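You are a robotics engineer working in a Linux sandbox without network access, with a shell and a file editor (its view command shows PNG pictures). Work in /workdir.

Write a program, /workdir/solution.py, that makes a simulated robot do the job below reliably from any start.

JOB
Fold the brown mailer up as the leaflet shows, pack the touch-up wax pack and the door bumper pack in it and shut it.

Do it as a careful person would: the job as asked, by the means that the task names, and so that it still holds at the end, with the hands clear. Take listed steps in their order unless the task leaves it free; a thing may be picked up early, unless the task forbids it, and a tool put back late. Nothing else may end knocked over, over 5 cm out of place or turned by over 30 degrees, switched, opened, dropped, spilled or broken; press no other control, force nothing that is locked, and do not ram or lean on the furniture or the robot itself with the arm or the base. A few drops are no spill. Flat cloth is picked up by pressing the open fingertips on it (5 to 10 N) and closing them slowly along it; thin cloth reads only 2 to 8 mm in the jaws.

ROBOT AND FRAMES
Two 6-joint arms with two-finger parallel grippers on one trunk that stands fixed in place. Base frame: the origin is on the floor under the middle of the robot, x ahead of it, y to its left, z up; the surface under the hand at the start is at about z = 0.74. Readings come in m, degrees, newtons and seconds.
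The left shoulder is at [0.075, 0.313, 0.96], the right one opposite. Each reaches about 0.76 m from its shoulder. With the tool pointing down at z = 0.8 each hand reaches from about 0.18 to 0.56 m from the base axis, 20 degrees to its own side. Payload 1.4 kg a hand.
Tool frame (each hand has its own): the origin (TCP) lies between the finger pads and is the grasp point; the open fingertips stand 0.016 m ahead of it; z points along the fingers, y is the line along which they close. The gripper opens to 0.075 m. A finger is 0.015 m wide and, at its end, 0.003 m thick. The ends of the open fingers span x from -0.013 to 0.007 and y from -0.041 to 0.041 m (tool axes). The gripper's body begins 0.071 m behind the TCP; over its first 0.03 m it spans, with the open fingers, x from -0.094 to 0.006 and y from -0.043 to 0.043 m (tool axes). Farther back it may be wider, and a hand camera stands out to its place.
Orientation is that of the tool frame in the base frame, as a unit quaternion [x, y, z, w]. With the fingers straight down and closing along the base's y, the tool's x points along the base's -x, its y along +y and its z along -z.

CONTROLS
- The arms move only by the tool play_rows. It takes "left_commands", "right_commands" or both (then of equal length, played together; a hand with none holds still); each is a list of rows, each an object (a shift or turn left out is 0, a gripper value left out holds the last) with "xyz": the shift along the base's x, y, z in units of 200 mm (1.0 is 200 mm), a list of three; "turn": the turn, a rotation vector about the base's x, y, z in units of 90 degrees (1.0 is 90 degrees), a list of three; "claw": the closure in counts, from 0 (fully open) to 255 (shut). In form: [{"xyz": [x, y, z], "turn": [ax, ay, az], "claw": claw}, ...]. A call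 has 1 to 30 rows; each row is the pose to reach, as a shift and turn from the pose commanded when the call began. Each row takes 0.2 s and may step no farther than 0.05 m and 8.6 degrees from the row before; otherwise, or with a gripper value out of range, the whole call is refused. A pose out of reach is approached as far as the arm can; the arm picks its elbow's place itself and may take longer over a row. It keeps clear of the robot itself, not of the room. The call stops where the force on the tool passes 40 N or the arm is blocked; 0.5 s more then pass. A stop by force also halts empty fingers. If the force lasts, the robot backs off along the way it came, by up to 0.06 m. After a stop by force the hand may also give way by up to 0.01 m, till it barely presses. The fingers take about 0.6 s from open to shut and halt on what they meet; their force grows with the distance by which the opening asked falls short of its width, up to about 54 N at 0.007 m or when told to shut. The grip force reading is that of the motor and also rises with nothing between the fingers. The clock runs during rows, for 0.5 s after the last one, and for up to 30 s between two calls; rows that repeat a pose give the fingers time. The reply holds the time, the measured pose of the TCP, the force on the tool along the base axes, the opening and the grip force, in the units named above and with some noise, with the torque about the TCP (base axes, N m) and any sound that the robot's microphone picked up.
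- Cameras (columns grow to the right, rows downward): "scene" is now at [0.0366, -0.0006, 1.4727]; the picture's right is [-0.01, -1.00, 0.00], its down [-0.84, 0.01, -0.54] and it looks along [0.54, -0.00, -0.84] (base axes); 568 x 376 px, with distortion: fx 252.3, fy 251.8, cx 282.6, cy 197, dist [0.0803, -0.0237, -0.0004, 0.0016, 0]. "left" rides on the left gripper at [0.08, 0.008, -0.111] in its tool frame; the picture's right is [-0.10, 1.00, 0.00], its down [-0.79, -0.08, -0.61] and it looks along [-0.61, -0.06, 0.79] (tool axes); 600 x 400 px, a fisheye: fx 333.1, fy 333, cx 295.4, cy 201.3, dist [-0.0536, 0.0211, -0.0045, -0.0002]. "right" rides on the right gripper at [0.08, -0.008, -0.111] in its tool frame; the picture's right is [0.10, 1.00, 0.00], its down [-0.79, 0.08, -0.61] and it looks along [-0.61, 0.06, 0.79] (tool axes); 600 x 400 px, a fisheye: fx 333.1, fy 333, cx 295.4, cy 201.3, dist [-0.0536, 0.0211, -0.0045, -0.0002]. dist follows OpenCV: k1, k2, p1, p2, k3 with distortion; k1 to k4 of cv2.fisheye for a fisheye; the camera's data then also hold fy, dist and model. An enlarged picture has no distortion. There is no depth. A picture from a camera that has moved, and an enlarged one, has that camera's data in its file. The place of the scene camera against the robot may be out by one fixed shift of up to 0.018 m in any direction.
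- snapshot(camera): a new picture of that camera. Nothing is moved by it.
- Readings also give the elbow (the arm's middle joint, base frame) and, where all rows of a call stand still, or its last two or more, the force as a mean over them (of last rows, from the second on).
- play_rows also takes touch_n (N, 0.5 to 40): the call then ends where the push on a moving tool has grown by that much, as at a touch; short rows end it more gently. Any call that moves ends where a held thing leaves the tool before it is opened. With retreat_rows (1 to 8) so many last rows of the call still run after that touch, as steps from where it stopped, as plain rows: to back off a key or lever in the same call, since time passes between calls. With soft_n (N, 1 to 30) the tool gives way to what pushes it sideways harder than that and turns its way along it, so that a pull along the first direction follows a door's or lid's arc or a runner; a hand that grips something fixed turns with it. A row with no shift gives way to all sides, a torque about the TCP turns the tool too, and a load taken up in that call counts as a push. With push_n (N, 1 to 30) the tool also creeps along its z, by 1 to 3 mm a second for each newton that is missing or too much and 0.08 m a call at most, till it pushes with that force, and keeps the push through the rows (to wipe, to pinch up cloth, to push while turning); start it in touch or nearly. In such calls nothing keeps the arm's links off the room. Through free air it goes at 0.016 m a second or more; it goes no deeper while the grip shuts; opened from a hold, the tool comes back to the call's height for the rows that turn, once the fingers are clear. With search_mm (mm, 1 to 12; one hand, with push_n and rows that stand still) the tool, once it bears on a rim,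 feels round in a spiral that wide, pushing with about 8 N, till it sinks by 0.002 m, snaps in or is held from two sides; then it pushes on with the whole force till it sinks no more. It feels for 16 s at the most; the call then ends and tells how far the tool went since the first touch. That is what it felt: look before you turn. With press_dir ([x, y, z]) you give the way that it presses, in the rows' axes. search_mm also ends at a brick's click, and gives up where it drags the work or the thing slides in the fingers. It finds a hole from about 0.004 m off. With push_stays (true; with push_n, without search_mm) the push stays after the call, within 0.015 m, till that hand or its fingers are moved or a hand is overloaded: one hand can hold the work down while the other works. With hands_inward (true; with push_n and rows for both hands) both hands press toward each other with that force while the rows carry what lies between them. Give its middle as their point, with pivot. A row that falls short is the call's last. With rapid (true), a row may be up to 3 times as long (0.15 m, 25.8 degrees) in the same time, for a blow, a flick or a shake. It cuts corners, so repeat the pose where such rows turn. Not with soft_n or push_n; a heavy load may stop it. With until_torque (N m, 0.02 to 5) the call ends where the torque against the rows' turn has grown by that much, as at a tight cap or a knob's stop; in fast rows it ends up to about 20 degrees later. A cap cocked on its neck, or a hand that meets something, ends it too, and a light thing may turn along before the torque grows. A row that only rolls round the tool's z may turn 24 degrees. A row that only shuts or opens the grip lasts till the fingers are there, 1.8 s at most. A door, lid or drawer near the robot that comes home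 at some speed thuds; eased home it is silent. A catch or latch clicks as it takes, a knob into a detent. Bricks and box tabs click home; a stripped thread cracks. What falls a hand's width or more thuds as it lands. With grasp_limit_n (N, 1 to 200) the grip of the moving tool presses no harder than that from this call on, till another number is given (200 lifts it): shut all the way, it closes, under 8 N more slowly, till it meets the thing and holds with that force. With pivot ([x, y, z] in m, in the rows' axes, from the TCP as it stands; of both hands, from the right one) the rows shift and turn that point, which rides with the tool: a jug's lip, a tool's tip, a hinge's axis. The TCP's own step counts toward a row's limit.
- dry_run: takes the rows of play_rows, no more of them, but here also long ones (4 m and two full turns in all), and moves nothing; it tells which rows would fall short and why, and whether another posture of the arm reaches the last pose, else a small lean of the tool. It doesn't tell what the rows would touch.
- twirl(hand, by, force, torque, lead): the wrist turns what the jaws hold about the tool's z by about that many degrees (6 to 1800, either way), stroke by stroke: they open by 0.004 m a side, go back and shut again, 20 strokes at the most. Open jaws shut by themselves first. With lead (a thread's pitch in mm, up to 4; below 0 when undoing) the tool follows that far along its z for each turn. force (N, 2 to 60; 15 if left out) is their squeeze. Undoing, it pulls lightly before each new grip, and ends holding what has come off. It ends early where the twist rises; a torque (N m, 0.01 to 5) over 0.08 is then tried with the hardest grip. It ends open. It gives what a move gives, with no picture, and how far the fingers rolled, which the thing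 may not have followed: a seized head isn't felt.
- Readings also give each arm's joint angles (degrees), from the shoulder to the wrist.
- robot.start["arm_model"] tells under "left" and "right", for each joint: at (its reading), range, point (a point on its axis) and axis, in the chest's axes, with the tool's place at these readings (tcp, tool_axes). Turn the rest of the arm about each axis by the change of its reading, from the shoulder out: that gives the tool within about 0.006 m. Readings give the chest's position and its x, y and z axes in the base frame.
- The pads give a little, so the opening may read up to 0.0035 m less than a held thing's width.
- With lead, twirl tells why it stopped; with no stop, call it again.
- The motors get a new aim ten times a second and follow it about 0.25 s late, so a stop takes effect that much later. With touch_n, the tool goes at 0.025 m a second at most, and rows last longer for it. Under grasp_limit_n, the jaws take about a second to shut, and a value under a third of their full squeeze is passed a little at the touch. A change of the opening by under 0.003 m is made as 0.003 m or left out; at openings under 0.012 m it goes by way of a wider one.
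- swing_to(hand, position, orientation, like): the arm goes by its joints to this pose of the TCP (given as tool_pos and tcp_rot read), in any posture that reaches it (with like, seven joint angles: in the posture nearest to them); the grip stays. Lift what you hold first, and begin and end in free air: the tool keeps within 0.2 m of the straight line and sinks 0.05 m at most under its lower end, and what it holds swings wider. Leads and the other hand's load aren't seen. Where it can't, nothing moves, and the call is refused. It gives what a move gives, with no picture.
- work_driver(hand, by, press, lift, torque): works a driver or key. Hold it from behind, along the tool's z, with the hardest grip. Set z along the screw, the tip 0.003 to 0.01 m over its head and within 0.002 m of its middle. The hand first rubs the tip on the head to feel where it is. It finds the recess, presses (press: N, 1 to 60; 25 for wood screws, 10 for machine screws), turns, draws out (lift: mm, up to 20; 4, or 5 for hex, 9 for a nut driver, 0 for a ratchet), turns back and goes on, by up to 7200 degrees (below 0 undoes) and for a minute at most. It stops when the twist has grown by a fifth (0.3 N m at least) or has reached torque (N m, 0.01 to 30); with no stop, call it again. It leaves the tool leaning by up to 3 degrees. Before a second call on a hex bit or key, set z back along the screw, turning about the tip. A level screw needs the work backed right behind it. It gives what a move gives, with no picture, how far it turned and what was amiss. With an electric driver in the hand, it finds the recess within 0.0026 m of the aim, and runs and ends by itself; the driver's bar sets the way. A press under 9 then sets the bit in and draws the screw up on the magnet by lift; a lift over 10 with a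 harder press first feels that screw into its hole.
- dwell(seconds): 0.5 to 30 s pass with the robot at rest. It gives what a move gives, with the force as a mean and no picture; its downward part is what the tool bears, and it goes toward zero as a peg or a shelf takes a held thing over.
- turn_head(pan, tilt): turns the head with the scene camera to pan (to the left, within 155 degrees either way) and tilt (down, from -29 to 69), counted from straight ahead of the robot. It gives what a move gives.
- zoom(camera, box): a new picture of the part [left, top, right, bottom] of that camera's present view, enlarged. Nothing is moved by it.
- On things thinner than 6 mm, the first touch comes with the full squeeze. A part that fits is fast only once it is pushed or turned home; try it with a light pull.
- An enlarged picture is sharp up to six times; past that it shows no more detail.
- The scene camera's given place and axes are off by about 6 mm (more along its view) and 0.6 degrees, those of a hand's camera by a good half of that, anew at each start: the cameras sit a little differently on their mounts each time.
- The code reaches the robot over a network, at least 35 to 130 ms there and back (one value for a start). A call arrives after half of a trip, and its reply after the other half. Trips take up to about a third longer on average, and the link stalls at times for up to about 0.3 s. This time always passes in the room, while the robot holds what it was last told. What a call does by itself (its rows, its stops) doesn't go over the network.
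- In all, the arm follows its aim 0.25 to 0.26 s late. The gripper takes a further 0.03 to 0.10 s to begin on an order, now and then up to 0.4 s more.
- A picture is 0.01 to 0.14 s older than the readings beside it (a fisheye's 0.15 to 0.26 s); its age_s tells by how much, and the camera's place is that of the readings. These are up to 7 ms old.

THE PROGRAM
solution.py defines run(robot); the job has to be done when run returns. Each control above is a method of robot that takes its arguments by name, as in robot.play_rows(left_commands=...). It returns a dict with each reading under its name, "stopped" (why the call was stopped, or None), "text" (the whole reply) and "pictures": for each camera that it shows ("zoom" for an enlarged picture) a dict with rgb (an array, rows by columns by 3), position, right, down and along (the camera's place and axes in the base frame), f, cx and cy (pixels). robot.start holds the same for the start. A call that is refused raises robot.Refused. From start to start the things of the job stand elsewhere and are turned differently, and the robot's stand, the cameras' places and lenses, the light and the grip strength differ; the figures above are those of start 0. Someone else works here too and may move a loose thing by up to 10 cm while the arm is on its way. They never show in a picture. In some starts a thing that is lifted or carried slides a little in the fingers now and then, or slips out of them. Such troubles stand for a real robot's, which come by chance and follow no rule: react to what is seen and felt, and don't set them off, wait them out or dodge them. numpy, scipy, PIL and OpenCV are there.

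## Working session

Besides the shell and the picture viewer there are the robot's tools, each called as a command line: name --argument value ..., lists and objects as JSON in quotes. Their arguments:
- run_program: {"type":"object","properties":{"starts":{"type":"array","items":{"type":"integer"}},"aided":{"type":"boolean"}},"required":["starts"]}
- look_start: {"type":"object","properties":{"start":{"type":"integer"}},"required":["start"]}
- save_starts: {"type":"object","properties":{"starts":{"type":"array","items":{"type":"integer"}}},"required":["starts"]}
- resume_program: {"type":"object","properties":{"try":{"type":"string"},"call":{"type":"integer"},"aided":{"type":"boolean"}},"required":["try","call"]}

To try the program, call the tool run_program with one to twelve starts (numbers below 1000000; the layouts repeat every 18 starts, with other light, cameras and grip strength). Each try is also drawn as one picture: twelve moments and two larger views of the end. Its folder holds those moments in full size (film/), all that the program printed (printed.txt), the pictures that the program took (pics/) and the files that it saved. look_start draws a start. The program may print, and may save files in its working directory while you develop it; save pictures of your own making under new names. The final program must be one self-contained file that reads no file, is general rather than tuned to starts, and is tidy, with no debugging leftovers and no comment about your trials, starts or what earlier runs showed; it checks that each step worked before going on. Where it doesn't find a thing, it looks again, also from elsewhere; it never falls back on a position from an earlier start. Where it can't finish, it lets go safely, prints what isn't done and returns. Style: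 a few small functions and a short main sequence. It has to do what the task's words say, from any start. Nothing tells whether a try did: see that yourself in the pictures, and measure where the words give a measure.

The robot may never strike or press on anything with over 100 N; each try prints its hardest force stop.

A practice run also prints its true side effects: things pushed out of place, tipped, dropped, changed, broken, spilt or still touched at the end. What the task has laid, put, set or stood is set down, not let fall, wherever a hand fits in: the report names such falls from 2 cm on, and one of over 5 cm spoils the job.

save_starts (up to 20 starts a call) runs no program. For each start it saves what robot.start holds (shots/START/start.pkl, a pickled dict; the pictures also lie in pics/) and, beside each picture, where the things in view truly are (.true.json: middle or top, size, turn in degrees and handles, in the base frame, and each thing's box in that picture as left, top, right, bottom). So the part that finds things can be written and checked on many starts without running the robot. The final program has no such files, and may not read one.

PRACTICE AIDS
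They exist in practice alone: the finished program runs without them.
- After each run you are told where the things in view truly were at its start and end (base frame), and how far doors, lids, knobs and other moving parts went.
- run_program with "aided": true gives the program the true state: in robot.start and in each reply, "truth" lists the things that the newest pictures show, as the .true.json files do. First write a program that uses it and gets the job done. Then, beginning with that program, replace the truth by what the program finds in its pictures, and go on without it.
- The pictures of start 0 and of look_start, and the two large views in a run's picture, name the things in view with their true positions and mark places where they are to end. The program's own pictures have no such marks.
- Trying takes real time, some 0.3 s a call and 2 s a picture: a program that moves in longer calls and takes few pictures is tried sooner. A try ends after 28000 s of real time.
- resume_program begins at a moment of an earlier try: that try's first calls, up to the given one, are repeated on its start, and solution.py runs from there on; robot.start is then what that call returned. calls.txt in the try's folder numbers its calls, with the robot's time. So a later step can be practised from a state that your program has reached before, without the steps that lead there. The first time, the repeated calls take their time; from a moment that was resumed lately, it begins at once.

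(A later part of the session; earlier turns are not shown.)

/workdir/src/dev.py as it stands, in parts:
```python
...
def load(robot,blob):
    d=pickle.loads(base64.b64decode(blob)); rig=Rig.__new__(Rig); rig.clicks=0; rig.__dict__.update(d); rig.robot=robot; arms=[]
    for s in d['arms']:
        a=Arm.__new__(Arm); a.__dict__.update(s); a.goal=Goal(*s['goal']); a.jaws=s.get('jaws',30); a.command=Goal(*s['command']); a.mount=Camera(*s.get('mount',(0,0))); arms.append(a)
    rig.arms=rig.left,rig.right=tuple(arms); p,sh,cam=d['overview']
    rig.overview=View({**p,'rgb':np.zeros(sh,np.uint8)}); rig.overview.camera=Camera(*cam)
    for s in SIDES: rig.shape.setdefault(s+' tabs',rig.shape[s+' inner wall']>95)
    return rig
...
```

```bash
cd /workdir; cat src/f_fold.py
```

```text
# ---------------------------------------------------------------- folding the box

def lift_lid(rig):
    """Takes the flat lid by its right wing and lifts it till the back wall stays ajar."""
    left, right, wing = *rig.arms, "right lid wing"

    def grip(angle, jaws=0, force=0):
        rig.shape["back wall"] = angle
        axes = spin(0, -angle, 0) @ posture(right, 38, 15 - 0.55 * angle)
        return rig.goal(on_flap(rig, wing, 52, 24, 172), axes, force * np.array([-sin(angle), 0, cos(angle)]), jaws)
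    hold(rig, left, (175, 55), posture(left, 10, 15), (0, -2, -17))
    pry(rig, right, wing, 53.4, 190, posture(right, 10, 20), 7, 23)
    arc = [push_goal(rig, wing, angle, reach, along, CARD / 2, posture(right, lean, 18), 2.5, 40)
           for angle, reach, along, lean in ((5, 45, 190, 10), (20, 45, 190, 10), (35, 42, 188, 14), (50, 36, 182, 24))]
    rig.move({right: [*arc, grip(0, 12), *[grip(0)] * 4]}, 6, grasp_limit_n=15); show(rig, right, 'pinch'); peek(rig, 'pinch', (90, -60, 50), 170)
    let_go(rig, left)
    hold(rig, left, (-15, 62), posture(left, 38, roll=90), -13 * UP)
    rig.move({right: [grip(angle, 0, 2) for angle in range(12, 97, 12)]}, 8)
    rig.call("dwell", seconds=5); show(rig, right, 'lifted'); peek(rig, 'lifted', (90, -60, 50), 170)
    rig.move({right: [grip(80), grip(65), grip(58), grip(58, 30)]}, 8, grasp_limit_n=200)
    draw_back(rig, right)
    let_go(rig, left)


def bend_back_wall(rig):
    """Gets behind the lid and pushes the back wall over."""
    left, right, ajar = *rig.arms, rig.shape["back wall"]

    def behind(angle, gap, lean, v=-52, force=1):
        return push_goal(rig, "back wall", angle, 102, v, gap, posture(right, lean, 4), force)
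    hold_side_flap(rig, left, -15)
    beside = behind(ajar, 55, 55, -175, 0)
    rig.move({right: [beside._replace(tip=beside.tip + (0, -20, 60)), beside]})
    rig.move({right: [behind(ajar, 55, 55, force=0)]}, 15); show(rig, right, 'under'); peek(rig, 'under', (90, -60, 50), 170)
    route = [behind(*stage) for stage in ((52, 28, 55), (70, 15, 55), (90, 7, 52), (110, 4, 45), (125, 3, 40), (135, 3, 35), (144, 3, 30))
             if stage[0] > ajar]
    overbend(rig, right, route, 1, 3)
    rig.move({right: [behind(70, 20, 55, force=0)]}, 10)
    draw_back(rig, right)
    let_go(rig, left)


def crack_front_wall(rig):
    """Holds the front wall flat and tips the rest up by the right wing, till the crease between them stays ajar."""
    left, right, wing = *rig.arms, "right lid wing"
    crease, back, ajar = on_flap(rig, "front wall", 0, 0, 0), rig.shape["back wall"], min(rig.shape[wing], 35)

    def grip(tilt, jaws=0, force=0, bent=-3):
        rig.shape["back wall"] = back - 0.36 * tilt
        tipped, arm = spin(0, -tilt, 0), on_flap(rig, wing, bent, 26, 182) - crease
        axes = tipped @ spin(0, 90 - rig.shape["back wall"], 0) @ posture(right, 48, 0, 0.6 * bent, 90)
        return rig.goal(crease + tipped @ arm, axes, force * tipped @ unit(np.cross(arm, (0, 1, 0))), jaws)
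    hold(rig, left, (-90, 25), posture(left, 44, 0, 30, 115), -15 * UP)
    enter(rig, right, grip(0, 60, 0, ajar))
    rig.move({right: [grip(0)] * 5}, 8, grasp_limit_n=15); show(rig, right, 'pinch'); peek(rig, 'pinch', (0, 0, 80), 220)
    rig.move({right: [grip(tilt, 0, 1.5) for tilt in range(10, 51, 10)]}, 8)
    rig.call("dwell", seconds=6); show(rig, right, 'tipped'); peek(rig, 'tipped', (0, 0, 80), 220)
    rig.move({right: [grip(38), grip(27)]}, 8)
    let_go(rig, left)
    draw_back(rig, left, 60); peek(rig, 'free', (0, 0, 80), 220)
    rig.move({right: [grip(15), grip(0), grip(0, 40)]}, 8, grasp_limit_n=200)
    draw_back(rig, right)


def bend_front_wall(rig):
    left, right, ajar = *rig.arms, rig.shape["front wall"]

    def behind(angle, force=1):
        return rim_goal(rig, "front wall", angle, 62.4, 20, posture(right, -33 + angle / 12, 37, -90), force)
    hold(rig, left, (22, 64), posture(left, 45, 0, 3, 92), -22 * UP)
    under = behind(ajar - 4, 0)
    rig.move({right: [under._replace(tip=under.tip + (-12, 0, 80))]})
    rig.move({right: [under._replace(tip=under.tip + (-12, 0, 0)), under]}, 10)
    overbend(rig, right, [behind(angle) for angle in range(35, 146, 11) if angle > ajar], 2, 8)
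    draw_back(rig, right)
    let_go(rig, left)


def swing_flap(rig, arm, name, along, posture_at, most):
    """Pushes a small flap of an upright panel from behind till it is well past square."""
    route = [push_goal(rig, name, angle, 42, along, 4, posture_at(angle), 1)
             for angle in np.r_[np.linspace(rig.shape[name] - 18, 70, 5), 90, 110, 130, 146]]
    enter(rig, arm, route[0]._replace(force=0 * UP), 60); show(rig, arm, 'entered')
    overbend(rig, arm, route[1:], 0.5, most)
    draw_back(rig, arm)


def fold_ears(rig, arm):
    """Folds the ears on an arm's side in, while the other arm holds the side flap across from them."""
    def from_behind(angle):
        return posture(arm, 59, 0, np.clip(0.3 * angle - 9, 0, 34), 25 - angle / 6)
    hold_side_flap(rig, rig.other(arm), -8)
    for end, along, posture_at in ("back", 73, from_behind), ("front", -71, lambda _: posture(arm, 47, roll=90)):
        if rig.shape[f"{arm.side} {end} ear"] < 76:
            swing_flap(rig, arm, f"{arm.side} {end} ear", along, posture_at, 3)
    let_go(rig, rig.other(arm))


def side_panels(arm):
    return [f"{arm.side} {part}" for part in ("outer wall", "wall top", "inner wall")]


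def raise_side(rig, arm):
    """Pries the end of a side flap up and lifts it till the outer wall stays half up."""
    outer, top, inner = side_panels(arm)

    def rim(raised, curled, lean):
        rig.shape.update({outer: raised, top: curled / 2})
        return rim_goal(rig, inner, curled / 2, 60.6, 0, posture(arm, lean, 10), 1)
    (hold_floor if arm is rig.right else hold_wall)(rig, rig.other(arm))
    pry(rig, arm, top, 67.4, 0, posture(arm, 10, 10), 5, 38); peek(rig, 'pried', (0, arm.sign * 120, 30), 170)
    overbend(rig, arm, [rim(*stage) for stage in ((3, 22, 20), (15, 28, 30), (30, 33, 30), (45, 37, 30), (60, 40, 30), (75, 42, 30))], 1, 4)
    draw_back(rig, arm)
    let_go(rig, rig.other(arm))


def press_ears(rig, arm):
    """Presses on the top edges of both ears on an arm's side and draws them together, which stands their walls upright.

    The first draw brings the level parts of those edges within the fingers' span for the second.
    """
    def on_ears(height, jaws, press=0):
        return rig.goal((1, arm.sign * inboard, height), posture(arm, 51, 0, 3 - rig.shape["yaw"], -90), -press * UP, jaws)
    inboard = 76 + np.mean([30 * cos(rig.shape[f"{arm.side} {end} ear"]) for end in ("front", "back")])
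    rig.move({arm: [on_ears(135, OPEN)]})
    for span, height, jaws in (OPEN, 56.5, 37), (71, 62, 59):
        rig.move({arm: [on_ears(76, span), on_ears(65, span), on_ears(65, span, 17)]}, 6); show(rig, arm, 'on ears'); peek(rig, 'on ears', (0, 0, 60), 150)
        rig.move({arm: between(arm.goal, on_ears(height, jaws, 18), 8)}); show(rig, arm, 'drawn'); peek(rig, '', (0, 0, 60), 150)
        if jaws < 40:
            rig.move({arm: [on_ears(60, jaws), on_ears(72, jaws)]}, 6); peek(rig, 'lifted', (0, 0, 60), 150)
    rig.move({arm: [on_ears(62, 62.5, 14)] * 2}); show(rig, arm, 'eased'); peek(rig, '', (0, 0, 60), 150)


def click_tabs(rig, arm):
    """Comes down astride the double wall till the palm bears on it, and pinches it, so that the tabs drop into their slots."""
    def astride_wall(height, press=0, jaws=None, pitch=50):
        return rig.goal((20, arm.sign * 89, height), posture(arm, 0, pitch), -press * UP, jaws)
    rig.move({arm: [inner_wall_goal(rig, arm, 90, 156, -11, 32, 36, 2, 0)]}, 4, grasp_limit_n=200); show(rig, arm, 'leaning'); peek(rig, '', (0, arm.sign * 40, 60), 150)
    rig.move({arm: [inner_wall_goal(rig, arm, 90, 170, -6, 17, 35, 2, 0), astride_wall(30, 0, 13)]}, 2); show(rig, arm, 'upright g%.0f' % arm.squeeze); peek(rig, '', (0, arm.sign * 40, 60), 150)
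    rig.move({arm: [astride_wall(23, 5)]}, 3); show(rig, arm, 'down g%.0f' % arm.squeeze); peek(rig, '', (0, arm.sign * 40, 60), 150)
    rig.move({arm: [astride_wall(rig.place_of(arm)[2], 11)]}, 3); show(rig, arm, 'down g%.0f' % arm.squeeze); peek(rig, '', (0, arm.sign * 40, 60), 150)
    rig.move({arm: [arm.goal._replace(jaws=0)] * 6}, grasp_limit_n=18); show(rig, arm, 'closed g%.0f' % arm.squeeze); peek(rig, '', (0, arm.sign * 40, 60), 150)
    height = rig.place_of(arm)[2]
    for press, pitch in (17, 50), (20, 53), (20, 50), (23, 53), (23, 50):
        if not rig.clicks:
            rig.move({arm: [astride_wall(height + pitch - 50, press, None, pitch)]}, 4); show(rig, arm, 'rock g%.0f' % arm.squeeze); peek(rig, '', (0, arm.sign * 40, 60), 150)


def inner_wall_goal(rig, arm, raised, curled, lean, jaws=60, reach=41, gap=3.5, force=1):
    """A goal with one finger's pad on the inner wall and the other finger behind the outer wall."""
    outer, top, inner = side_panels(arm)
    rig.shape.update({outer: raised, top: curled / 2})
    along, pitch = (np.interp(curled, (60, 100), ends) for ends in ((5, 19), (42, 49)))
    return push_goal(rig, inner, curled / 2, reach, along, gap, posture(arm, lean, pitch), force, -jaws)


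def roll_side(rig, arm):
    """Rolls the inner wall over with one finger while the other backs the outer wall."""
    outer, top, inner = side_panels(arm)
    holder, raised, curled = rig.other(arm), rig.shape[outer], rig.shape[top] + rig.shape[inner]
    raising = [inner_wall_goal(rig, arm, *stage) for stage in ((55, 35, 35), (69, 45, 32), (78, 58, 29), (81, 75, 26), (81, 93, 23))
               if stage[0] > raised - 4]
    rolling = [inner_wall_goal(rig, arm, 90, *stage, 38, 2, 3) for stage in ((100, 20, 52), (118, 11, 47), (140, 0, 37))]
    rolling = [goal._replace(force=goal.force * UP) for goal in rolling]
    rig.clicks = 0
    if raising:
        (hold_floor if arm is rig.right else hold_wall)(rig, holder)
        enter(rig, arm, inner_wall_goal(rig, arm, raised, curled, 35, gap=18, force=0), 60)
        push_along(rig, arm, raising, 1.5, 6); peek(rig, 'level', (0, arm.sign * 40, 60), 150)
        let_go(rig, holder)
    else:
        enter(rig, arm, inner_wall_goal(rig, arm, 90, min(curled, 150) - 25, 5, 55, 38, 2, 0))
    if arm is rig.right:
        press_ears(rig, holder)
    rig.move({arm: rolling}, 4, grasp_limit_n=200); show(rig, arm, 'rolled'); peek(rig, '', (0, arm.sign * 40, 60), 150)
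    for _ in range(4):
        with suppress(Trouble):
            click_tabs(rig, arm)
        let_go(rig, arm, lift=10)
        if rig.clicks:
            break
    else:
        rig.move({arm: [goal._replace(force=0 * UP) for goal in (raising + rolling)[::-1]]}, 8)
    rig.move({arm: [arm.goal._replace(tip=arm.goal.tip + 80 * UP)]}, 15)
    if arm is rig.right:
        let_go(rig, holder)
    if rig.clicks:
        return {f"{arm.side} tabs": True, outer: 90, top: 78, inner: 102, "front wall": 88, "back wall": 88}
```

```bash
cd /workdir; cat src/i_main.py src/dev.py xc.py x.py mk.sh l.sh pl.sh
```

```text
# ---------------------------------------------------------------- the job

TRIES = 4
Stand = namedtuple("Stand", "x y yaw slack")
FOR_TIPPING = Stand(408, 0, -10, (10, 25, 4.5))
FOR_FRONT_WALL = Stand(413, 0, -4, (11, 25, 9))
FOR_EARS = Stand(402, 0, -3, (14, 25, 6))
FOR_SIDES = Stand(410, 0, -3, (14, 30, 5))
FOR_FLAPS = Stand(384, 0, 0, (12, 25, 6))
FOR_SHUTTING = Stand(370, 10, 15, (10, 20, 5))


def back_off(rig):
    """Lets go of whatever the hands hold or press, setting a pack down first."""
    for arm in sorted(rig.arms, key=lambda arm: -arm.true_pose()[0][2]):
        for _ in range(3):
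            with suppress(Trouble):
                for pack in PACKS:
                    if holds(arm, pack):
                        draw_back(rig, arm)
                        lay_aside(rig, arm, pack)
                if arm.true_pose()[0][2] < TABLE + 200 or abs(arm.true_pose()[0][1]) < 300:
                    let_go(rig, arm)
                break


def attempt(rig, action, *arguments):
    """Runs an action, which may use the shape as it likes, and backs off if it fails."""
    before = dict(rig.shape)
    try:
        mark(rig, action, arguments)
        return action(rig, *arguments)
    except Trouble as trouble:
        print(f"{action.__name__}: {trouble}"); log('TROUBLE', trouble)
        back_off(rig)
    finally:
        rig.shape = before


def bring_to(rig, stand):
    """Moves the mailer till it is near the x, y and yaw at which the next step is in reach."""
    target = dict(zip(("x", "y", "yaw"), stand))
    for _ in range(2 * TRIES):
        misses = np.array([target[name] - rig.shape[name] for name in target])
        if (abs(misses) < stand.slack).all():
            return
        attempt(rig, carry_box if rig.shape["front wall"] > 60 else slide, target)
        ways = [dict(zip(target, stand[:3] - short * misses)) for short in (0.1, 0.4, 1)]
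        survey(rig, ways, slip=12)
    raise Trouble("the mailer won't be moved into reach")


def fold(rig, action, arms, stand, creases, failures=()):
    """Repeats an action till its creases are seen bent far enough. Each crease has its least and its usual angle."""
    for tries in range(TRIES + 1):
        if all(rig.shape[name] >= least for name, (least, _) in creases.items()):
            return
        if tries < TRIES:
            bring_to(rig, stand)
            certain = attempt(rig, action, *arms)
            if certain:
                survey(rig, [certain])
            else:
                survey(rig, [{name: usual for name, (_, usual) in creases.items()}, *failures, {}], [name for name in creases if name in PANELS])
    raise Trouble(f"the {[*creases][0]} stays unfolded")


def clear_table(rig):
    """Moves the packs that lie where the side flaps will be."""
    for pack in PACKS:
        for _ in range(TRIES):
            place = find_pack(rig, pack)
            if abs(place.middle[1]) - (pack.length * abs(sin(place.yaw)) + pack.width * abs(cos(place.yaw))) / 2 > 265:
                break
            attempt(rig, clear_pack, pack, place)
            survey(rig)


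def fold_box(rig):
    lying = placed_marks(rig.shape, rig.overview.camera.origin).points[:, 0]
    if not hasattr(rig, 'near'): rig.near = np.clip(max(min(lying.max() - 270, 350), lying.min() + 65), 295, 362), 0, 0
    near = Stand(*rig.near, (12, 25, 5))
    fold(rig, lift_lid, (), near, {"back wall": (22, 37), "right lid wing": (-9, 30)}, [{"right lid wing": 20}])
    fold(rig, bend_back_wall, (), near, {"back wall": (62, 79), "right lid wing": (-9, 30)})
    fold(rig, crack_front_wall, (), FOR_TIPPING, {"front wall": (17, 25), "back wall": (0, 75), "right lid wing": (-9, 13)})
    fold(rig, bend_front_wall, (), FOR_FRONT_WALL, {"front wall": (68, 83)})
    for arm in rig.right, rig.left:
        ears = {f"{arm.side} front ear": (70, 90), f"{arm.side} back ear": (70, 85)}
        fold(rig, fold_ears, [arm], FOR_EARS, ears)
    for arm in rig.right, rig.left:
        outer, top, inner = side_panels(arm)
        fold(rig, raise_side, [arm], FOR_SIDES, {outer: (32, 46), top: (-9, 8)}, [{top: 20}])
        unlatched = [{outer: 90, top: 70, inner: 109}, {outer: 80, top: 70, inner: 75}, {outer: 51, top: 45, inner: 5}]
        fold(rig, roll_side, [arm], FOR_SIDES, {f"{arm.side} tabs": (True, False), inner: (-9, 47), top: (-9, 54), outer: (0, 51)}, unlatched)


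def fill_box(rig):
    for layer, pack in enumerate(PACKS):
        if pack.name in rig.packed: continue
        level = CARD + layer * PACK_HEIGHT
        for _ in range(TRIES + 1):
            bring_to(rig, FOR_FLAPS)
            attempt(rig, stow_pack, pack, level)
            survey(rig)
            if lies_in_box(rig, pack, level):
                rig.packed.append(pack.name)
                break
        else:
            raise Trouble(f"the {pack.name} is not in the box")


def shut_box(rig):
    if rig.shape['tuck flap'] < 35:
      for arm in rig.arms:
        fold(rig, fold_wing, [arm], FOR_FLAPS, {f"{arm.side} lid wing": (85, 90)})
    fold(rig, fold_tuck, [rig.right], FOR_FLAPS, {"tuck flap": (30, 46)})
    ajar = [{"lid": lid, "tuck flap": tuck} for lid, tuck in ((70, 103), (50, 64), (35, 64), (20, 64))]
    fold(rig, shut_lid, (), FOR_SHUTTING, {"lid": (86, 91), "tuck flap": (0, 88)}, ajar)


def run(robot):
    rig = Rig(robot)
    try:
        calibrate(rig)
        clear_table(rig)
        fold_box(rig)
        fill_box(rig)
        shut_box(rig)
        print("The mailer is folded, packed and shut.")
    except (Trouble, robot.Refused) as trouble:
        print(f"The job is not done: {trouble}.")
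        back_off(rig)


# ================================================================ DEV
import pickle, base64, traceback, time
SHORT={'front wall':'F','back wall':'B','left front ear':'lfe','right front ear':'rfe','left back ear':'lbe','right back ear':'rbe','left outer wall':'lo','left wall top':'lt','left inner wall':'li','right outer wall':'ro','right wall top':'rt','right inner wall':'ri','lid':'L','left lid wing':'lw','right lid wing':'rw','tuck flap':'T'}
FINE=()
LOG=open('log.txt','w'); REC=[]; PICS=[]
def fmt(x,n=0):
    if isinstance(x,(np.ndarray,list,tuple)): return ' '.join(fmt(v,n) for v in x)
    if isinstance(x,(float,np.floating)): return '%.*f'%(n,x)
    return str(x)
def log(*a,n=1): print(*[fmt(x,n) for x in a],file=LOG,flush=True)
_call=Rig.call
def call(rig,name,**k):
    r=_call(rig,name,**k); rig.n=getattr(rig,'n',0)+1
    extra=[l for l in r['text'].split('\n') if l.strip() and not l.startswith(('left_','right_','time','chest','head','taken')) and 'joints allow' not in l and 'its own' not in l and 'stops so far' not in l]
    if r['stopped'] or extra: log(rig.n,name,r['stopped'],str(extra)[-260:])
    if r.get('truth') and r.get('pictures'): rig.truth={t['name']:t for t in r['truth']}
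    if name in('play_rows','dwell'):
        rig.last={k:v for k,v in r.items() if k not in('text','truth','pictures')}
        REC.append(dict(n=rig.n,r=rig.last,arms={a.side:dict(q=a.joints,aim=a.aim,drift=a.drift,cmd=tuple(a.command)[:2],goal=tuple(a.goal)) for a in rig.arms if a.side+'_commands' in k}))
    return r
Rig.call=call
def true_shape(rig):
    T=getattr(rig,'truth',{}); m=T.get('brown mailer'); s={k:T['brown mailer '+k]['now'] for k in SHORT if 'brown mailer '+k in T}
    if m: s.update(x=m['centre'][0]*1e3,y=m['centre'][1]*1e3,yaw=(m['yaw']+270)%360-180,tilt=m['tilt'],z=m['centre'][2]*1e3)
    def slope(*names):
        for n in names:
            t=T.get('brown mailer '+n)
            if t and m:
                a=np.array(t['axis'])*(1 if n.startswith('left') else -1)*(-1 if 'front' in n else 1); u=spin(0,0,s['yaw'])@(-1 if 'front' in n else 1,0,0)
                return float(np.degrees(np.arctan2(a[2],a@u)))
    for k,names in ('back wall',('left back ear','right back ear')),('front wall',('left front ear','right front ear')):
        if k not in s and slope(*names) is not None: s[k]=slope(*names)
    w=slope('left lid wing','right lid wing')
    if 'lid' not in s and w is not None and 'back wall' in s: s['lid']=(w-s['back wall']+90)%360-90
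    return s
def tlog(rig,tag=''):
    s=true_shape(rig)
    log(rig.n,tag,'TRUE',[s.get(k,'?') for k in('x','y','yaw')],'tilt %s z %s'%(s['tilt'],s['z']) if s.get('tilt') or s.get('z',0)>742.5 else '',' '.join(('%s=%.1f' if v in FINE else '%s=%.0f')%(v,s[k]) for k,v in SHORT.items() if abs(s.get(k,0))>=1),n=0)
def peek(rig,tag='',at=(0,0,30),half=130):
    c=rig.goal(np.array(at,float),DOWN).tip
    v=scene_view(rig,[c+(0,half,0),c-(0,half,0)],0); tlog(rig,tag); PICS.append((rig.n,tag,dict(rig.shape),true_shape(rig),tuple(v.camera))); return v
def show(rig,arm,tag=''):
    Y=spin(0,0,rig.shape['yaw']); t,R=arm.true_pose()
    log(rig.n,tag,arm.side[0],'tip',fmt(rig.place_of(arm),1),'err',fmt((t-arm.goal.tip)@Y,1),'rot',fmt(turn_between(arm.goal.axes,R)@Y,1),'F',fmt(np.array(rig.last[arm.side+'_force'])@Y),'w',fmt(arm.width,1))
def follow(rig):
    """take the mailer's pose from the truth, as a change since calibration"""
    s=true_shape(rig); a,b=rig.anchor; d=b['yaw']-a['yaw']; p=spin(0,0,d)@[s['x']-a['x'],s['y']-a['y'],0]
    rig.shape.update(x=b['x']+p[0],y=b['y']+p[1],yaw=s['yaw']+d)
def save(rig,name):
    d={k:v for k,v in rig.__dict__.items() if k!='robot'}
    o=rig.overview; d['overview']=({k:v for k,v in o.picture.items() if k!='rgb'},o.colours.shape,tuple(o.camera))
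    d['arms']=[{**a.__dict__,'mount':tuple(a.mount),'goal':tuple(a.goal),'command':tuple(a.command)} for a in rig.arms]; del d['left'],d['right']
    pickle.dump(d,open('ck_%s.pkl'%name,'wb')); log('==',name)
def load(robot,blob):
    d=pickle.loads(base64.b64decode(blob)); rig=Rig.__new__(Rig); rig.clicks=0; rig.__dict__.update(d); rig.robot=robot; arms=[]
    for s in d['arms']:
        a=Arm.__new__(Arm); a.__dict__.update(s); a.goal=Goal(*s['goal']); a.jaws=s.get('jaws',30); a.command=Goal(*s['command']); a.mount=Camera(*s.get('mount',(0,0))); arms.append(a)
    rig.arms=rig.left,rig.right=tuple(arms); p,sh,cam=d['overview']
    rig.overview=View({**p,'rgb':np.zeros(sh,np.uint8)}); rig.overview.camera=Camera(*cam)
    for s in SIDES: rig.shape.setdefault(s+' tabs',rig.shape[s+' inner wall']>95)
    return rig
def run(robot):
    rig=load(robot,CHECKPOINT) if CHECKPOINT else Rig(robot)
    try: experiment(rig)
    except Exception: log(traceback.format_exc()[-700:])
    pickle.dump((REC,PICS),open('rec.pkl','wb'))
_survey=survey
def diffs(rig):
    s=true_shape(rig); out=''
    if 'x' in s and hasattr(rig,'anchor'):
        keep=dict(rig.shape); follow(rig); t=rig.shape; rig.shape=keep
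        out='d(%+.0f %+.0f %+.1f)'%tuple(keep[k]-t[k] for k in('x','y','yaw'))+(' tilt%s'%s['tilt'] if s['tilt']>1 else '')
    for k,v in SHORT.items():
        a,b=rig.shape[k],s.get(k)
        if abs(a)>=1 or abs(b or 0)>=1: out+=' %s=%.0f'%(v,a)+('' if b is None else '/%.0f'%b if abs(a-b)>3 else '.')
    return '%.0f %.0f %.0f '%tuple(rig.shape[k] for k in('x','y','yaw'))+out
_shape_view=shape_view
def shape_view(rig,*a):
    rig.lastview=_shape_view(rig,*a); return rig.lastview
def survey(rig,outcomes=({},),worked=(),slip=7):
    before=dict(rig.shape); t=time.process_time()
    try: _survey(rig,outcomes,worked,slip)
    finally:
        v=rig.__dict__.pop('lastview',rig.overview)
        log(rig.n,'SV',diffs(rig),'ag',fmt(rig.__dict__.pop('agree',[]),2))
        pickle.dump(dict(picture=v.picture,camera=tuple(v.camera),before=before,shape=dict(rig.shape),outcomes=outcomes,worked=list(worked),slip=slip,truth=true_shape(rig)),open('sv_%03d.pkl'%rig.n,'wb'))
def mark(rig,action,arguments):
    name=action.__name__+''.join('_'+(a.side[0] if isinstance(a,Arm) else a.name[0]) for a in arguments if isinstance(a,(Arm,Pack)))
    if action.__name__==STOP: raise SystemExit
    rig.__dict__.pop('lastview',0); save(rig,'%03d_%s'%(rig.n,name))
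if_peek=peek
def peek(*a,**k):
    if PEEK: return if_peek(*a,**k)
def whole(rig):
    try:
        if not hasattr(rig,'anchor'):
            calibrate(rig); rig.anchor=(true_shape(rig),dict(rig.shape)); rig.packed=[]; tlog(rig,'cal')
        if not hasattr(rig,'near'): clear_table(rig)
        fold_box(rig); fill_box(rig); shut_box(rig); log('DONE')
    except Trouble as t:
        log('GAVE UP',t); back_off(rig)
    except SystemExit: log('STOPPED')
STOP='none'; PEEK=True; FINE=('F','B','rt','ri','ro')
_click=click_tabs
def click_tabs(rig,arm):
    try: _click(rig,arm)
    finally: raise SystemExit
experiment=whole
#!/bin/bash
# ./mk.sh [checkpoint file]
cd /workdir; cat src/[a-i]_*.py > core.py
{ cat core.py src/dev.py xc.py x.py; if [ -n "$1" ]; then echo "CHECKPOINT='$(base64 -w0 $1)'"; else echo "CHECKPOINT=None"; fi; } > solution.py
python3 -m py_compile solution.py
#!/bin/bash
# ./l.sh [n last runs | run numbers] ; G=regex filters
cd /workdir; if [ "${#1}" -ge 3 ]; then rs=$(for a in $@; do ls -d runs/${a}_*; done); else rs=$(ls -d runs/* | sort -t/ -k2 -n | tail -${1:-1}); fi
for r in $rs; do echo "#### $r"; grep -E "${G:-.}" $r/log.txt | sed 's/ rot [^F]*F/ F/' | sed -E "s/ lo=90\S* lt=[78]\S* li=10\S* ro=90\S* rt=[78]\S* ri=10\S*//" | cut -c1-${W:-170} | tail -${T:-200}; done
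#!/bin/bash
# ./pl.sh from-regex [run dir]: compact peek log
awk "/$1/{c=1} c" ${2:-$(ls -d runs/* | tail -1)}/log.txt | sed -E "s/ (${X:-lfe|lbe|rfe|rbe|L|rw})=\S*//g; s/ rot [^F]*F/ F/; s/ err [^F]*F/ F/" | cut -c1-130 | awk '/TRUE/{sub(/^[0-9]+ +/,""); if(!ENVIRON["P"]) sub(/TRUE [^ ]+ [^ ]+ [^ ]+ /,""); printf " |%s",$0; next} {printf "\n%s",$0}' | cut -c1-200 | head -${H:-60}; echo
```

```bash
cd /workdir; cat src/a_model.py | sed -n 1,159p; sed -n '/^def park/,$p' src/d_calib.py
```

```text
"""Folds a flat mailer into a box, packs it and shuts it.

Lengths are in mm, angles in degrees and forces in N. The mailer's own frame has its origin on the table under
the middle of the box floor, u toward the lid, v to the left and h upward.
"""
import re
from collections import namedtuple
from contextlib import suppress

import cv2
import numpy as np
from scipy.ndimage import gaussian_filter1d, maximum_filter1d
from scipy.spatial.transform import Rotation

TABLE = 740.0
CARD = 2.8
SIDES = {"left": 1, "right": -1}
UP = np.array([0, 0, 1.0])


class Trouble(Exception):
    """A step could not be done."""


def unit(vectors):
    vectors = np.asarray(vectors, float)
    return vectors / (np.linalg.norm(vectors, axis=-1, keepdims=True) + 1e-12)


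def spin(*vector):
    """The rotation matrix of a rotation vector."""
    return cv2.Rodrigues(np.radians(np.array(vector, float)))[0]


def turn_between(before, after):
    return Rotation.from_matrix(after @ before.T).as_rotvec(degrees=True)


def sin(angle):
    return np.sin(np.radians(angle))


def cos(angle):
    return np.cos(np.radians(angle))


# ---------------------------------------------------------------- the mailer's shape

Panel = namedtuple("Panel", "parent hinge outward outline")
Marks = namedtuple("Marks", "points halves normals kinds")
EDGE, CREASE, SLOT, FLUTES, FOLD, HIDDEN = range(6)


def blank_panels():
    """The panels of the flat blank, each creased onto its parent."""
    def strip(near, far, half):
        return [(near, -half), (far, -half), (far, half), (near, half)]

    def panel(parent, hinge, outward, outline):
        return Panel(parent, np.array([*hinge, 0.0]), np.array([*outward, 0.0]), np.array(outline, float))

    tuck = [(228.6, 77.3), (263.2, 77.3), (274.2, 74.4), (282.3, 66.3), (285.2, 55.3)]
    ear = np.array([(59.7, 90.2), (59.7, 138.3), (63.7, 142.3), (101.3, 142.3), (115.8, 117.8), (117.3, 90.2)])
    wing = [(122, 82.3), (123.3, 90.8), (129, 102.6), (144.9, 119.5), (167.5, 135.7), (203.5, 135.7), (222, 82.3)]
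    panels = {
        "floor": panel(None, (0, 0), (1, 0), strip(-56.6, 56.6, 93.2)),
        "front wall": panel("floor", (-56.6, 0), (-1, 0), strip(-119, -56.6, 90.2)),
        "back wall": panel("floor", (56.6, 0), (1, 0), strip(56.6, 119.3, 90.2)),
        "lid": panel("back wall", (119.3, 0), (1, 0), strip(119.3, 228.6, 82.3)),
        "tuck flap": panel("lid", (228.6, 0), (1, 0), tuck + [(u, -v) for u, v in tuck[::-1]]),
    }
    for side, sign in SIDES.items():
        for name, parent, outline in (
                ("front ear", "front wall", ear * (-1, 1)),
                ("back ear", "back wall", ear),
                ("lid wing", "lid", wing),
                ("outer wall", "floor", [(-57.8, 93.2), (-57.8, 156.4), (57.8, 156.4), (57.8, 93.2)]),
                ("wall top", f"{side} outer wall", [(-53.8, 156.4), (-53.5, 163.2), (53.5, 163.2), (53.8, 156.4)]),
                ("inner wall", f"{side} wall top", [(-53.5, 163.2), (-50.8, 223.8), (50.8, 223.8), (53.5, 163.2)])):
            outline = np.array(outline) * (1, sign)
            panels[f"{side} {name}"] = panel(parent, (0, outline[0, 1]), (0, sign), outline)
    return panels


PANELS = blank_panels()


def crease_at(name, point):
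    """The panel whose crease runs through this point of a panel's outline, if any."""
    for other, (parent, hinge, outward, outline) in PANELS.items():
        if parent and name in (other, parent) and abs((point - hinge[:2]) @ outward[:2]) < 0.1:
            ends = outline[abs((outline - hinge[:2]) @ outward[:2]) < 0.1] @ outward[[1, 0]]
            if ends.min() <= point @ outward[[1, 0]] <= ends.max():
                return other
    return None


def blank_marks():
    """Short straight pieces of the cut edges, creases and slots, and the panel that each lies on."""
    lines = [("floor", np.array((18, 86.7)) * (u, v), np.array((41, 86.7)) * (u, v), SLOT)
             for u in (1, -1) for v in (1, -1)]
    for name, panel in PANELS.items():
        lines += [(name, a, b, EDGE) for a, b in zip(panel.outline, np.roll(panel.outline, -1, 0))]
    rows = []
    for name, a, b, kind in lines:
        length = np.linalg.norm(b - a)
        count = int(np.ceil(length / 20))
        normal = unit(b - a)[::-1] * (1, -1)
        normal *= np.sign(normal @ (a - PANELS[name].outline.mean(0)))
        for point in a + np.outer(np.arange(count) + 0.5, b - a) / count:
            crease = crease_at(name, point)
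            tab = abs(point[1]) > 223 and 12 < abs(point[0]) < 38
            notch = point[0] < -118 and abs(point[1]) < 14
            if crease in (None, name) and not tab and not notch and length > 4:
                rows.append(([*PANELS].index(name), [*point, 0], [*(b - a) / count / 2, 0], [*normal, 0], CREASE if crease else kind))
    owners, *columns = map(np.array, zip(*rows))
    return owners, Marks(*columns)


OWNERS, MARKS = blank_marks()


def panel_frames(shape):
    """Axes and origin of each panel for a shape: the mailer's x, y and yaw and the angles of its creases."""
    frames = {"floor": (spin(0, 0, shape["yaw"]), np.array([shape["x"], shape["y"], TABLE + CARD / 2]))}
    for name, (parent, hinge, outward, _) in PANELS.items():
        if parent:
            axes, origin = frames[parent]
            folded = axes @ spin(*np.array([outward[1], -outward[0], 0]) * shape[name])
            frames[name] = folded, origin + (axes - folded) @ hinge
    return frames


def hidden_points(frames, points, eye):
    """Which of the points lie behind a panel, seen from the eye."""
    hidden = np.zeros(len(points), bool)
    for name, (axes, origin) in frames.items():
        local, seer, corners = (points - origin) @ axes, (eye - origin) @ axes, PANELS[name].outline
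        crossing = local + (seer - local) * local[:, 2:] / (local[:, 2:] - seer[2])
        sides, rays = np.roll(corners, -1, 0) - corners, crossing[:, None, :2] - corners
        turns = sides[:, 0] * rays[..., 1] - sides[:, 1] * rays[..., 0]
        hidden |= (local[:, 2] * np.sign(seer[2]) < -CARD) & ((turns > 0).all(1) | (turns < 0).all(1))
    return hidden


def placed_marks(shape, eye, kinds=None):
    """The marks in the base frame, and what kind of line each one is for the eye, unless that is given."""
    frames = panel_frames(shape)
    axes, origins = (np.array(column)[OWNERS] for column in zip(*frames.values()))
    points, halves, normals = (np.einsum("nij,nj->ni", axes, column) for column in MARKS[:3])
    points, faces = points + origins, axes[:, :, 2]
    if kinds is None:
        inside = {name: (eye - origin) @ turn[:, 2] > 0 for name, (turn, origin) in frames.items()}
        folds = np.array([CREASE if shape[name] < 25 or inside[name] and inside[panel.parent] else FOLD
                          for name, panel in PANELS.items()])
        head_on = (MARKS.kinds == EDGE) & ((unit(eye - points) * normals).sum(1) > 0.65)
        kinds = np.select([hidden_points(frames, points, eye), MARKS.kinds == CREASE, head_on], [HIDDEN, folds[OWNERS], FLUTES], MARKS.kinds)
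    facing = np.select([kinds == FLUTES, kinds == FOLD], [0, -1], np.sign(((eye - points) * faces).sum(1)))
    return Marks(points + (faces * facing[:, None] + 0.7 * normals * (kinds == FOLD)[:, None]) * CARD / 2, halves, normals, kinds)
def park(rig, *arms):
    for pace in 30, 15, 10:
        with suppress(Trouble):
            return rig.move({arm: [Goal(np.array([270, arm.sign * 420, 950.0]), DOWN)] for arm in arms or rig.arms}, pace)
    raise Trouble("the hands can't be drawn aside")


def shape_view(rig, shapes, margin):
    points = np.vstack([placed_marks(shape, rig.overview.camera.origin).points for shape in shapes])
    return scene_view(rig, points, margin)


def survey(rig, outcomes=({},), worked=(), slip=7):
    """Parks the arms and fits the mailer's shape to a new picture, from the likely changes; if need be all around."""
    def clarity(view, shape):
        rig.agree = getattr(rig, 'agree', []) + [np.divide(*agreement(view, shape))]
        return np.divide(*agreement(view, shape))
    park(rig)
    guesses = [{**rig.shape, **outcome} for outcome in outcomes]
    view = shape_view(rig, guesses, 25 + slip)
    shape = fit_shape(view, guesses, slip, worked)
    if clarity(view, shape) < 0.12:
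        view = shape_view(rig, guesses, 90)
        around = [{**guess, "x": guess["x"] + x, "y": guess["y"] + y, "yaw": guess["yaw"] + yaw} for guess in guesses[:2]
                  for x in range(-100, 101, 50) for y in range(-100, 101, 50) for yaw in (-15, 0, 15) if np.hypot(x, y) < 120]
        place = max((nearest_shape(view, guess, 16) for guess in around), key=lambda shape: agreement(view, shape)[0])
        guesses = [{**guess, **{name: place[name] for name in ("x", "y", "yaw")}} for guess in guesses]
        view = shape_view(rig, guesses, 30)
        shape = fit_shape(view, guesses, 5, worked)
        if clarity(view, shape) < 0.05:
            raise Trouble("the mailer's shape can't be made out")
    rig.shape = shape


def finger_marks():
    """The outline of the open fingers as the hand's camera sees it, in tool axes from the fingertips."""
    rows = []
    for sign in 1, -1:
        outline = (FINGER + (0, OPEN / 2, -TIP)) * (1, sign, 1)
        for a, b in zip(outline, outline[1:]):
            rows += [(a + part * (b - a), (b - a) / 7, sign * unit(np.cross(a - (80, 0, -127), b - a)), EDGE)
                     for part in (0.2, 0.5, 0.8)]
    return Marks(*map(np.array, zip(*rows)))


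def find_mount(arm, views):
    """Where a hand's camera truly sits, in tool axes from the fingertips, by the fingers in its pictures."""
    mean = View({**views[-1].picture, "rgb": np.mean([view.picture["rgb"] for view in views], 0)})
    told = Camera((mean.camera.origin - arm.read_tip) @ arm.read_axes, arm.read_axes.T @ mean.camera.axes)
    marks, spread = finger_marks(), np.repeat([3.5, 0.35], 3)

    def model(change):
        return marks, shifted(told, change, told.origin)
    rough = search(mean, model, np.zeros(6), spread, 40, finger_evidence)
    return model(refine(mean, model, rough, spread, finger_evidence, (3, 2, 2, 1.5)).values)[1]


def sighting(rig, arm, joints, view, mount, wide):
    """What a hand's picture tells: its pose error, how sure that is, and how the unknowns would explain it."""
    tip, axes, pivots, shafts = arm.chain(joints + arm.bend(joints))
    camera = Camera(tip + axes @ mount.origin, axes @ mount.axes)
    marks = placed_marks(rig.shape, camera.origin, MARKS.kinds)
    pixels = view.project(marks.points, camera)
    view.mask_strangers(pixels[view.shows(pixels)])

    def model(change):
        return marks, shifted(camera, change, tip)
    change = np.zeros(6)
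    for spread, reach in [((9, 3.2), 80), ((3, 1.2), 30)] if wide else []:
        change = search(view, model, change, np.repeat(spread, 3), reach)
    fit = refine(view, model, change, np.repeat([8, 4], 3), tolerances=(4, 3, 2, 2))
    sureness = np.linalg.inv(2 * np.linalg.inv(fit.information) + np.diag(np.repeat([0.4, 0.08], 3) ** 2))
    slopes, first = np.zeros((6, 21)), 3 + 9 * rig.arms.index(arm)
    slopes[:2, :2] = -np.eye(2)
    slopes[:, 2] = [*np.radians([tip[1] - rig.shape["y"], rig.shape["x"] - tip[0]]), 0, 0, 0, -1]
    slopes[:, first:first + 6] = np.hstack([np.radians(np.cross(shafts, tip - pivots)), shafts]).T
    slopes[3:, first + 6:first + 9] = axes
    return fit.values, sureness, slopes


def fit_hands(rig, shots, mounts):
    """Fits the mailer's place, the joints' offsets and the cameras' tilts to the pictures; the share that agree."""
    prior = np.diag(1 / np.array([12, 12, 1.5] + 2 * [1.5, 2.5, 2.5, 3, 2, 3, 0.3, 0.3, 0.3]) ** 2)
    total = np.zeros(21)
    for wide in True, False, False:
        errors, sureness, slopes = map(np.array, zip(*(sighting(rig, *shot, mounts[shot[0]], wide) for shot in shots)))
        trust = np.ones(len(shots))
        for scale in 400, 200, 100, 50, 30, 30, 30:
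            weighted = np.einsum("n,nij,nik->njk", trust, slopes, sureness)
            step = np.linalg.solve(prior + (weighted @ slopes).sum(0), np.einsum("njk,nk", weighted, errors) - prior @ total)
            misses = errors - slopes @ step
            trust = 1 / (1 + (np.einsum("ni,nij,nj->n", misses, sureness, misses) / scale) ** 2)
        total += step
        rig.shape.update({name: rig.shape[name] + change for name, change in zip(("x", "y", "yaw"), step)})
        for arm, change in zip(rig.arms, step[3:].reshape(2, 9)):
            arm.offsets = arm.offsets + change[:6]
            mounts[arm] = shifted(mounts[arm], np.r_[0, 0, 0, change[6:]], np.zeros(3))
    return trust


def take_shots(rig, arm):
    """Pictures of the blank from the postures in which the hand will work."""
    shots = []
    for x, y, height, lean, pitch, turn in ((380, 150, 110, 10, 0, 0), (430, 170, 80, 45, 0, 0), (340, 200, 90, 40, 0, 20),
                                            (340, 90, 80, 20, 0, 30), (330, 20, 100, 0, 10, 30), (410, 0, 80, 25, 0, 0),
                                            (440, 80, 120, 45, 15, 10), (370, 110, 75, 0, 20, -10),
                                            (400, 130, 90, 0, 40, -90), (310, 50, 80, -15, 25, -90)):
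        tip = np.array([x, arm.sign * y, TABLE + height])
        rig.move({arm: [Goal(tip, posture(arm, lean, pitch, turn), jaws=OPEN)]})
        shots.append((arm, arm.joints, View(rig.call("snapshot", camera=arm.side)["pictures"][arm.side])))
    return shots, find_mount(arm, [view for _, _, view in shots])


def find_blank(rig, tilt):
    """Finds the flat blank with the head at a tilt; returns the picture."""
    rig.call("turn_head", pan=0, tilt=tilt)
    rig.overview = View(rig.call("snapshot", camera="scene")["pictures"]["scene"])
    guess = rough_blank(scene_view(rig, [(x, y, TABLE) for x in (150, 740) for y in (-330, 330)], 0))
    view = shape_view(rig, [guess], 25)
    view.mask_strangers(view.project(placed_marks(guess, view.camera.origin).points))
    rig.shape = nearest_shape(view, guess, 6)
    return view


def fit_scene_camera(rig, view):
    """Corrects the scene camera's place so that it sees the blank where the hands do."""
    marks, pivot = placed_marks(rig.shape, view.camera.origin), np.array([rig.shape["x"], rig.shape["y"], TABLE])

    def model(change):
        return marks, shifted(view.camera, change, pivot)
    spread = np.array([15, 15, 15, 0.8, 0.8, 1.5])
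    rig.overview.camera = model(refine(view, model, search(view, model, np.zeros(6), spread, 60), spread).values)[1]


def calibrate(rig):
    """Finds the blank, and by it the errors of the arms and cameras; again if it was moved meanwhile."""
    park(rig)
    for tilt in 62, 66, 58:
        view, shots, mounts = find_blank(rig, tilt), [], {}
        for arm in rig.arms:
            arm.offsets = np.zeros(6)
            more, mounts[arm] = take_shots(rig, arm)
            shots += more
            park(rig, arm)
        trust = fit_hands(rig, shots, mounts)
        fit_scene_camera(rig, view)
        for arm in rig.arms:
            arm.goal, arm.mount = Goal(*arm.true_pose(arm.aim)), mounts[arm]
        before = rig.shape
        with suppress(Trouble):
            survey(rig)
            log('trust', np.sort(trust)[:8], 'moved', [rig.shape[k] - before[k] for k in ('x', 'y', 'yaw')], 'offs', rig.left.offsets, '|', rig.right.offsets)
            if np.median(trust) > 0.5 and max(abs(rig.shape[name] - before[name]) for name in ("x", "y", "yaw")) < 3:
                return
    raise Trouble("the flat mailer is not to be made out")
```

```bash
cd /workdir; ls runs | tail -3; grep -v SV runs/095*/log.txt | sed -E "s/ (lfe|lbe|L|rw)=\S*//g" | cut -c1-175 | tail -42
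```

```text
093_start9
094_start9
095_start9
== 266_roll_side_r
272 f0.8 r tip 5.2 -155.4 85.3 err 0.2 4.2 1.9 rot 0.7 -0.0 1.1 F 0 -1 -3 w 60.5
273 f1.1 r tip 5.2 -127.4 91.2 err 0.2 0.3 1.0 rot 0.4 -0.2 0.3 F -2 -2 -1 w 60.5
274 f1.5 r tip 5.6 -105.8 84.5 err 0.6 -2.2 -1.7 rot -0.1 0.1 -0.3 F -3 -4 2 w 60.5
275 f2.7 r tip 15.9 -93.7 79.2 err 5.6 -3.0 2.7 rot 0.1 -0.8 -1.0 F -2 -4 5 w 60.5
276 f3.8 r tip 21.5 -85.3 68.7 err 4.9 0.9 3.5 rot 0.5 -0.6 -0.5 F -2 -3 5 w 60.5
277 level TRUE 413 -17 -6  F=77.4 B=69.5 rfe=110 rbe=109 ro=94.1 rt=57.8 ri=18.1
280 on ears l tip 0.2 77.2 65.0 err -0.8 0.4 0.0 rot 0.4 0.9 0.4 F 1 -1 18 w 74.5
281 on ears TRUE 413 -17 -6  F=78.4 B=69.6 rfe=104 rbe=107 ro=92.9 rt=62.1 ri=17.0
282 drawn l tip -0.9 78.1 56.8 err -1.9 1.4 0.3 rot 0.1 1.2 0.5 F -2 0 18 w 35.8
283  TRUE 413 -17 -6  F=91.7 B=87.9 rfe=90 rbe=90 ro=90.2 rt=66.3 ri=16.4
285 lifted TRUE 413 -17 -6  F=91.1 B=82.3 rfe=90 rbe=90 ro=90.2 rt=66.8 ri=16.3
286 on ears l tip -6.4 78.1 62.4 err -7.4 1.4 -2.6 rot 0.1 0.7 -0.9 F -2 1 18 w 70.3
287 on ears TRUE 413 -17 -6  F=91.1 B=86.7 rfe=90 rbe=90 ro=90.1 rt=66.9 ri=16.1
288 drawn l tip -7.7 78.9 60.6 err -8.7 2.2 -1.4 rot -0.4 2.9 0.3 F 1 1 19 w 60.2
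289  TRUE 414 -17 -6  F=92.3 B=90.4 rfe=90 rbe=90 ro=90.1 rt=67.7 ri=15.6
290 eased l tip -8.5 78.3 61.3 err -9.5 1.6 -0.7 rot -0.7 2.9 0.1 F -3 1 18 w 62.7
291  TRUE 414 -17 -6  F=90.6 B=89.7 rfe=90 rbe=90 ro=90.3 rt=67.9 ri=15.1
292 rolled r tip 20.2 -76.5 41.0 err 1.2 2.9 1.9 rot 1.0 -0.2 -0.1 F -2 -2 3 w 37.0
293  TRUE 414 -17 -6  F=90.6 B=89.7 rfe=90 rbe=90 ro=90.4 rt=99.1 ri=38.7
294 leaning r tip 20.9 -83.4 38.6 err 1.9 2.4 1.6 rot 0.8 -0.2 -0.3 F -2 -3 2 w 31.4
295  TRUE 414 -17 -6  F=90.6 B=89.8 rfe=90 rbe=90 ro=90.4 rt=99.1 ri=56.8
296 play_rows stopped in row 13 (right hand): the held thing left the tool; the commanded pose is now the measured one ['stopped in row 13 (right hand): the held thing left th
297 upright g6 r tip 24.2 -88.8 39.5 err 4.2 0.2 9.5 rot 0.9 -1.6 -0.8 F -1 2 4 w 12.6
298  TRUE 415 -17 -6  F=86.0 B=82.5 rfe=90 rbe=90 ro=90.2 rt=70.2 ri=103.7
299 down g8 r tip 25.8 -89.4 33.6 err 5.8 -0.4 10.6 rot 0.5 -2.1 -0.7 F -6 -4 14 w 13.2
300  TRUE 415 -17 -6  F=86.0 B=82.5 rfe=90 rbe=90 ro=90.4 rt=69.9 ri=104.1
301 down g7 r tip 23.6 -89.1 32.9 err 3.6 -0.1 -0.7 rot 0.3 -0.4 -0.5 F 2 0 6 w 12.9
302  TRUE 415 -17 -6  F=86.0 B=82.5 rfe=90 rbe=90 ro=90.3 rt=69.9 ri=104.2
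303 closed g18 r tip 23.5 -91.1 32.5 err 3.5 -2.1 -1.1 rot -0.1 -0.1 -0.7 F 2 -2 8 w 9.0
304  TRUE 415 -17 -6  F=86.0 B=82.5 rfe=90 rbe=90 ro=90.2 rt=70.1 ri=110.0
305 rock g19 r tip 23.2 -92.5 31.8 err 3.2 -3.5 -0.7 rot -0.4 0.0 -0.6 F -2 -2 18 w 9.0
306  TRUE 415 -17 -6  F=86.0 B=82.5 rfe=90 rbe=90 ro=90.1 rt=70.5 ri=109.6
307 rock g18 r tip 22.5 -93.3 31.8 err 2.5 -4.3 -3.7 rot -0.3 0.6 -0.2 F 5 -2 14 w 9.0
308  TRUE 415 -17 -6  F=86.0 B=82.5 rfe=90 rbe=90 ro=90.0 rt=70.8 ri=109.3
309 rock g19 r tip 24.4 -93.8 31.4 err 4.4 -4.8 -1.1 rot -0.9 -1.0 -0.9 F -1 -1 13 w 9.0
310  TRUE 415 -17 -6  F=86.0 B=82.5 rfe=90 rbe=90 ro=90.3 rt=73.1 ri=107.1
311 rock g19 r tip 22.4 -93.6 31.2 err 2.4 -4.6 -4.3 rot -0.5 0.7 -0.3 F 5 -1 13 w 9.0
312  TRUE 415 -17 -6  F=86.0 B=82.6 rfe=90 rbe=90 ro=90.0 rt=73.2 ri=106.9
313 rock g19 r tip 23.3 -92.7 31.1 err 3.3 -3.7 -1.4 rot -0.9 -0.7 -0.6 F 1 -0 13 w 9.0
314  TRUE 415 -17 -6  F=86.0 B=82.6 rfe=90 rbe=90 ro=90.3 rt=75.0 ri=105.2
STOPPED
```

```bash
cd /workdir; cat > t_e.py <<'E'
import pickle,sys,numpy as np,glob
from core import *
import core,__main__
R,P=pickle.load(open(glob.glob('runs/%s*/rec.pkl'%sys.argv[1])[0],'rb'))
a,b=int(sys.argv[2]),int(sys.argv[3])
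for e in R:
    if a<=e['n']<=b:
        r=e['r']; print(e['n'],'t%.1f'%r['time'],[k for k in e['arms']],*[(s,np.round(np.array(r[s+'_tool_pos'])*1e3,1).tolist(),np.round(r[s+'_force']).tolist(),round(r[s+'_grip_width']*1e3,1)) for s in sys.argv[4:]])
E
python3 t_e.py 095 290 301 left right; grep -E "^29[4-9]" runs/095*/calls.txt | cut -c1-200; grep "^296" runs/095*/log.txt
```

```text
290 t635.9 ['left'] ('left', [406.8, 71.5, 816.3], [-3.0, 1.0, 18.0], 62.7) ('right', [418.2, -109.8, 802.9], [-1.0, -2.0, 3.0], 60.5)
292 t639.7 ['right'] ('left', [406.8, 71.5, 816.3], [-2.0, 1.0, 18.0], 62.7) ('right', [418.4, -100.5, 779.8], [-2.0, -2.0, 3.0], 37.0)
294 t642.1 ['right'] ('left', [406.8, 71.5, 816.3], [-4.0, 1.0, 18.0], 62.7) ('right', [418.6, -106.1, 779.1], [-2.0, -3.0, 2.0], 31.4)
296 t646.0 ['right'] ('left', [407.6, 69.1, 825.4], [-1.0, -0.0, 1.0], 63.0) ('right', [421.1, -112.8, 777.9], [-0.0, 1.0, -0.0], 12.6)
297 t647.2 ['left', 'right'] ('left', [408.3, 70.4, 816.6], [-1.0, 2.0, 21.0], 62.7) ('right', [420.8, -112.7, 777.0], [-1.0, 2.0, 4.0], 12.6)
299 t649.1 ['right'] ('left', [408.3, 70.4, 816.6], [-1.0, 1.0, 18.0], 62.7) ('right', [422.1, -113.4, 770.7], [-6.0, -3.0, 14.0], 13.2)
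301 t651.4 ['right'] ('left', [408.2, 70.4, 816.6], [-2.0, 2.0, 19.0], 62.4) ('right', [420.0, -113.1, 770.8], [2.0, 0.0, 6.0], 12.9)
294 642.1 s play_rows
295 642.1 s zoom
296 646.0 s play_rows
297 647.2 s play_rows
298 647.2 s zoom
299 649.1 s play_rows
296 play_rows stopped in row 13 (right hand): the held thing left the tool; the commanded pose is now the measured one ['stopped in row 13 (right hand): the held thing left the tool; the commanded pose is now the measured one']
```

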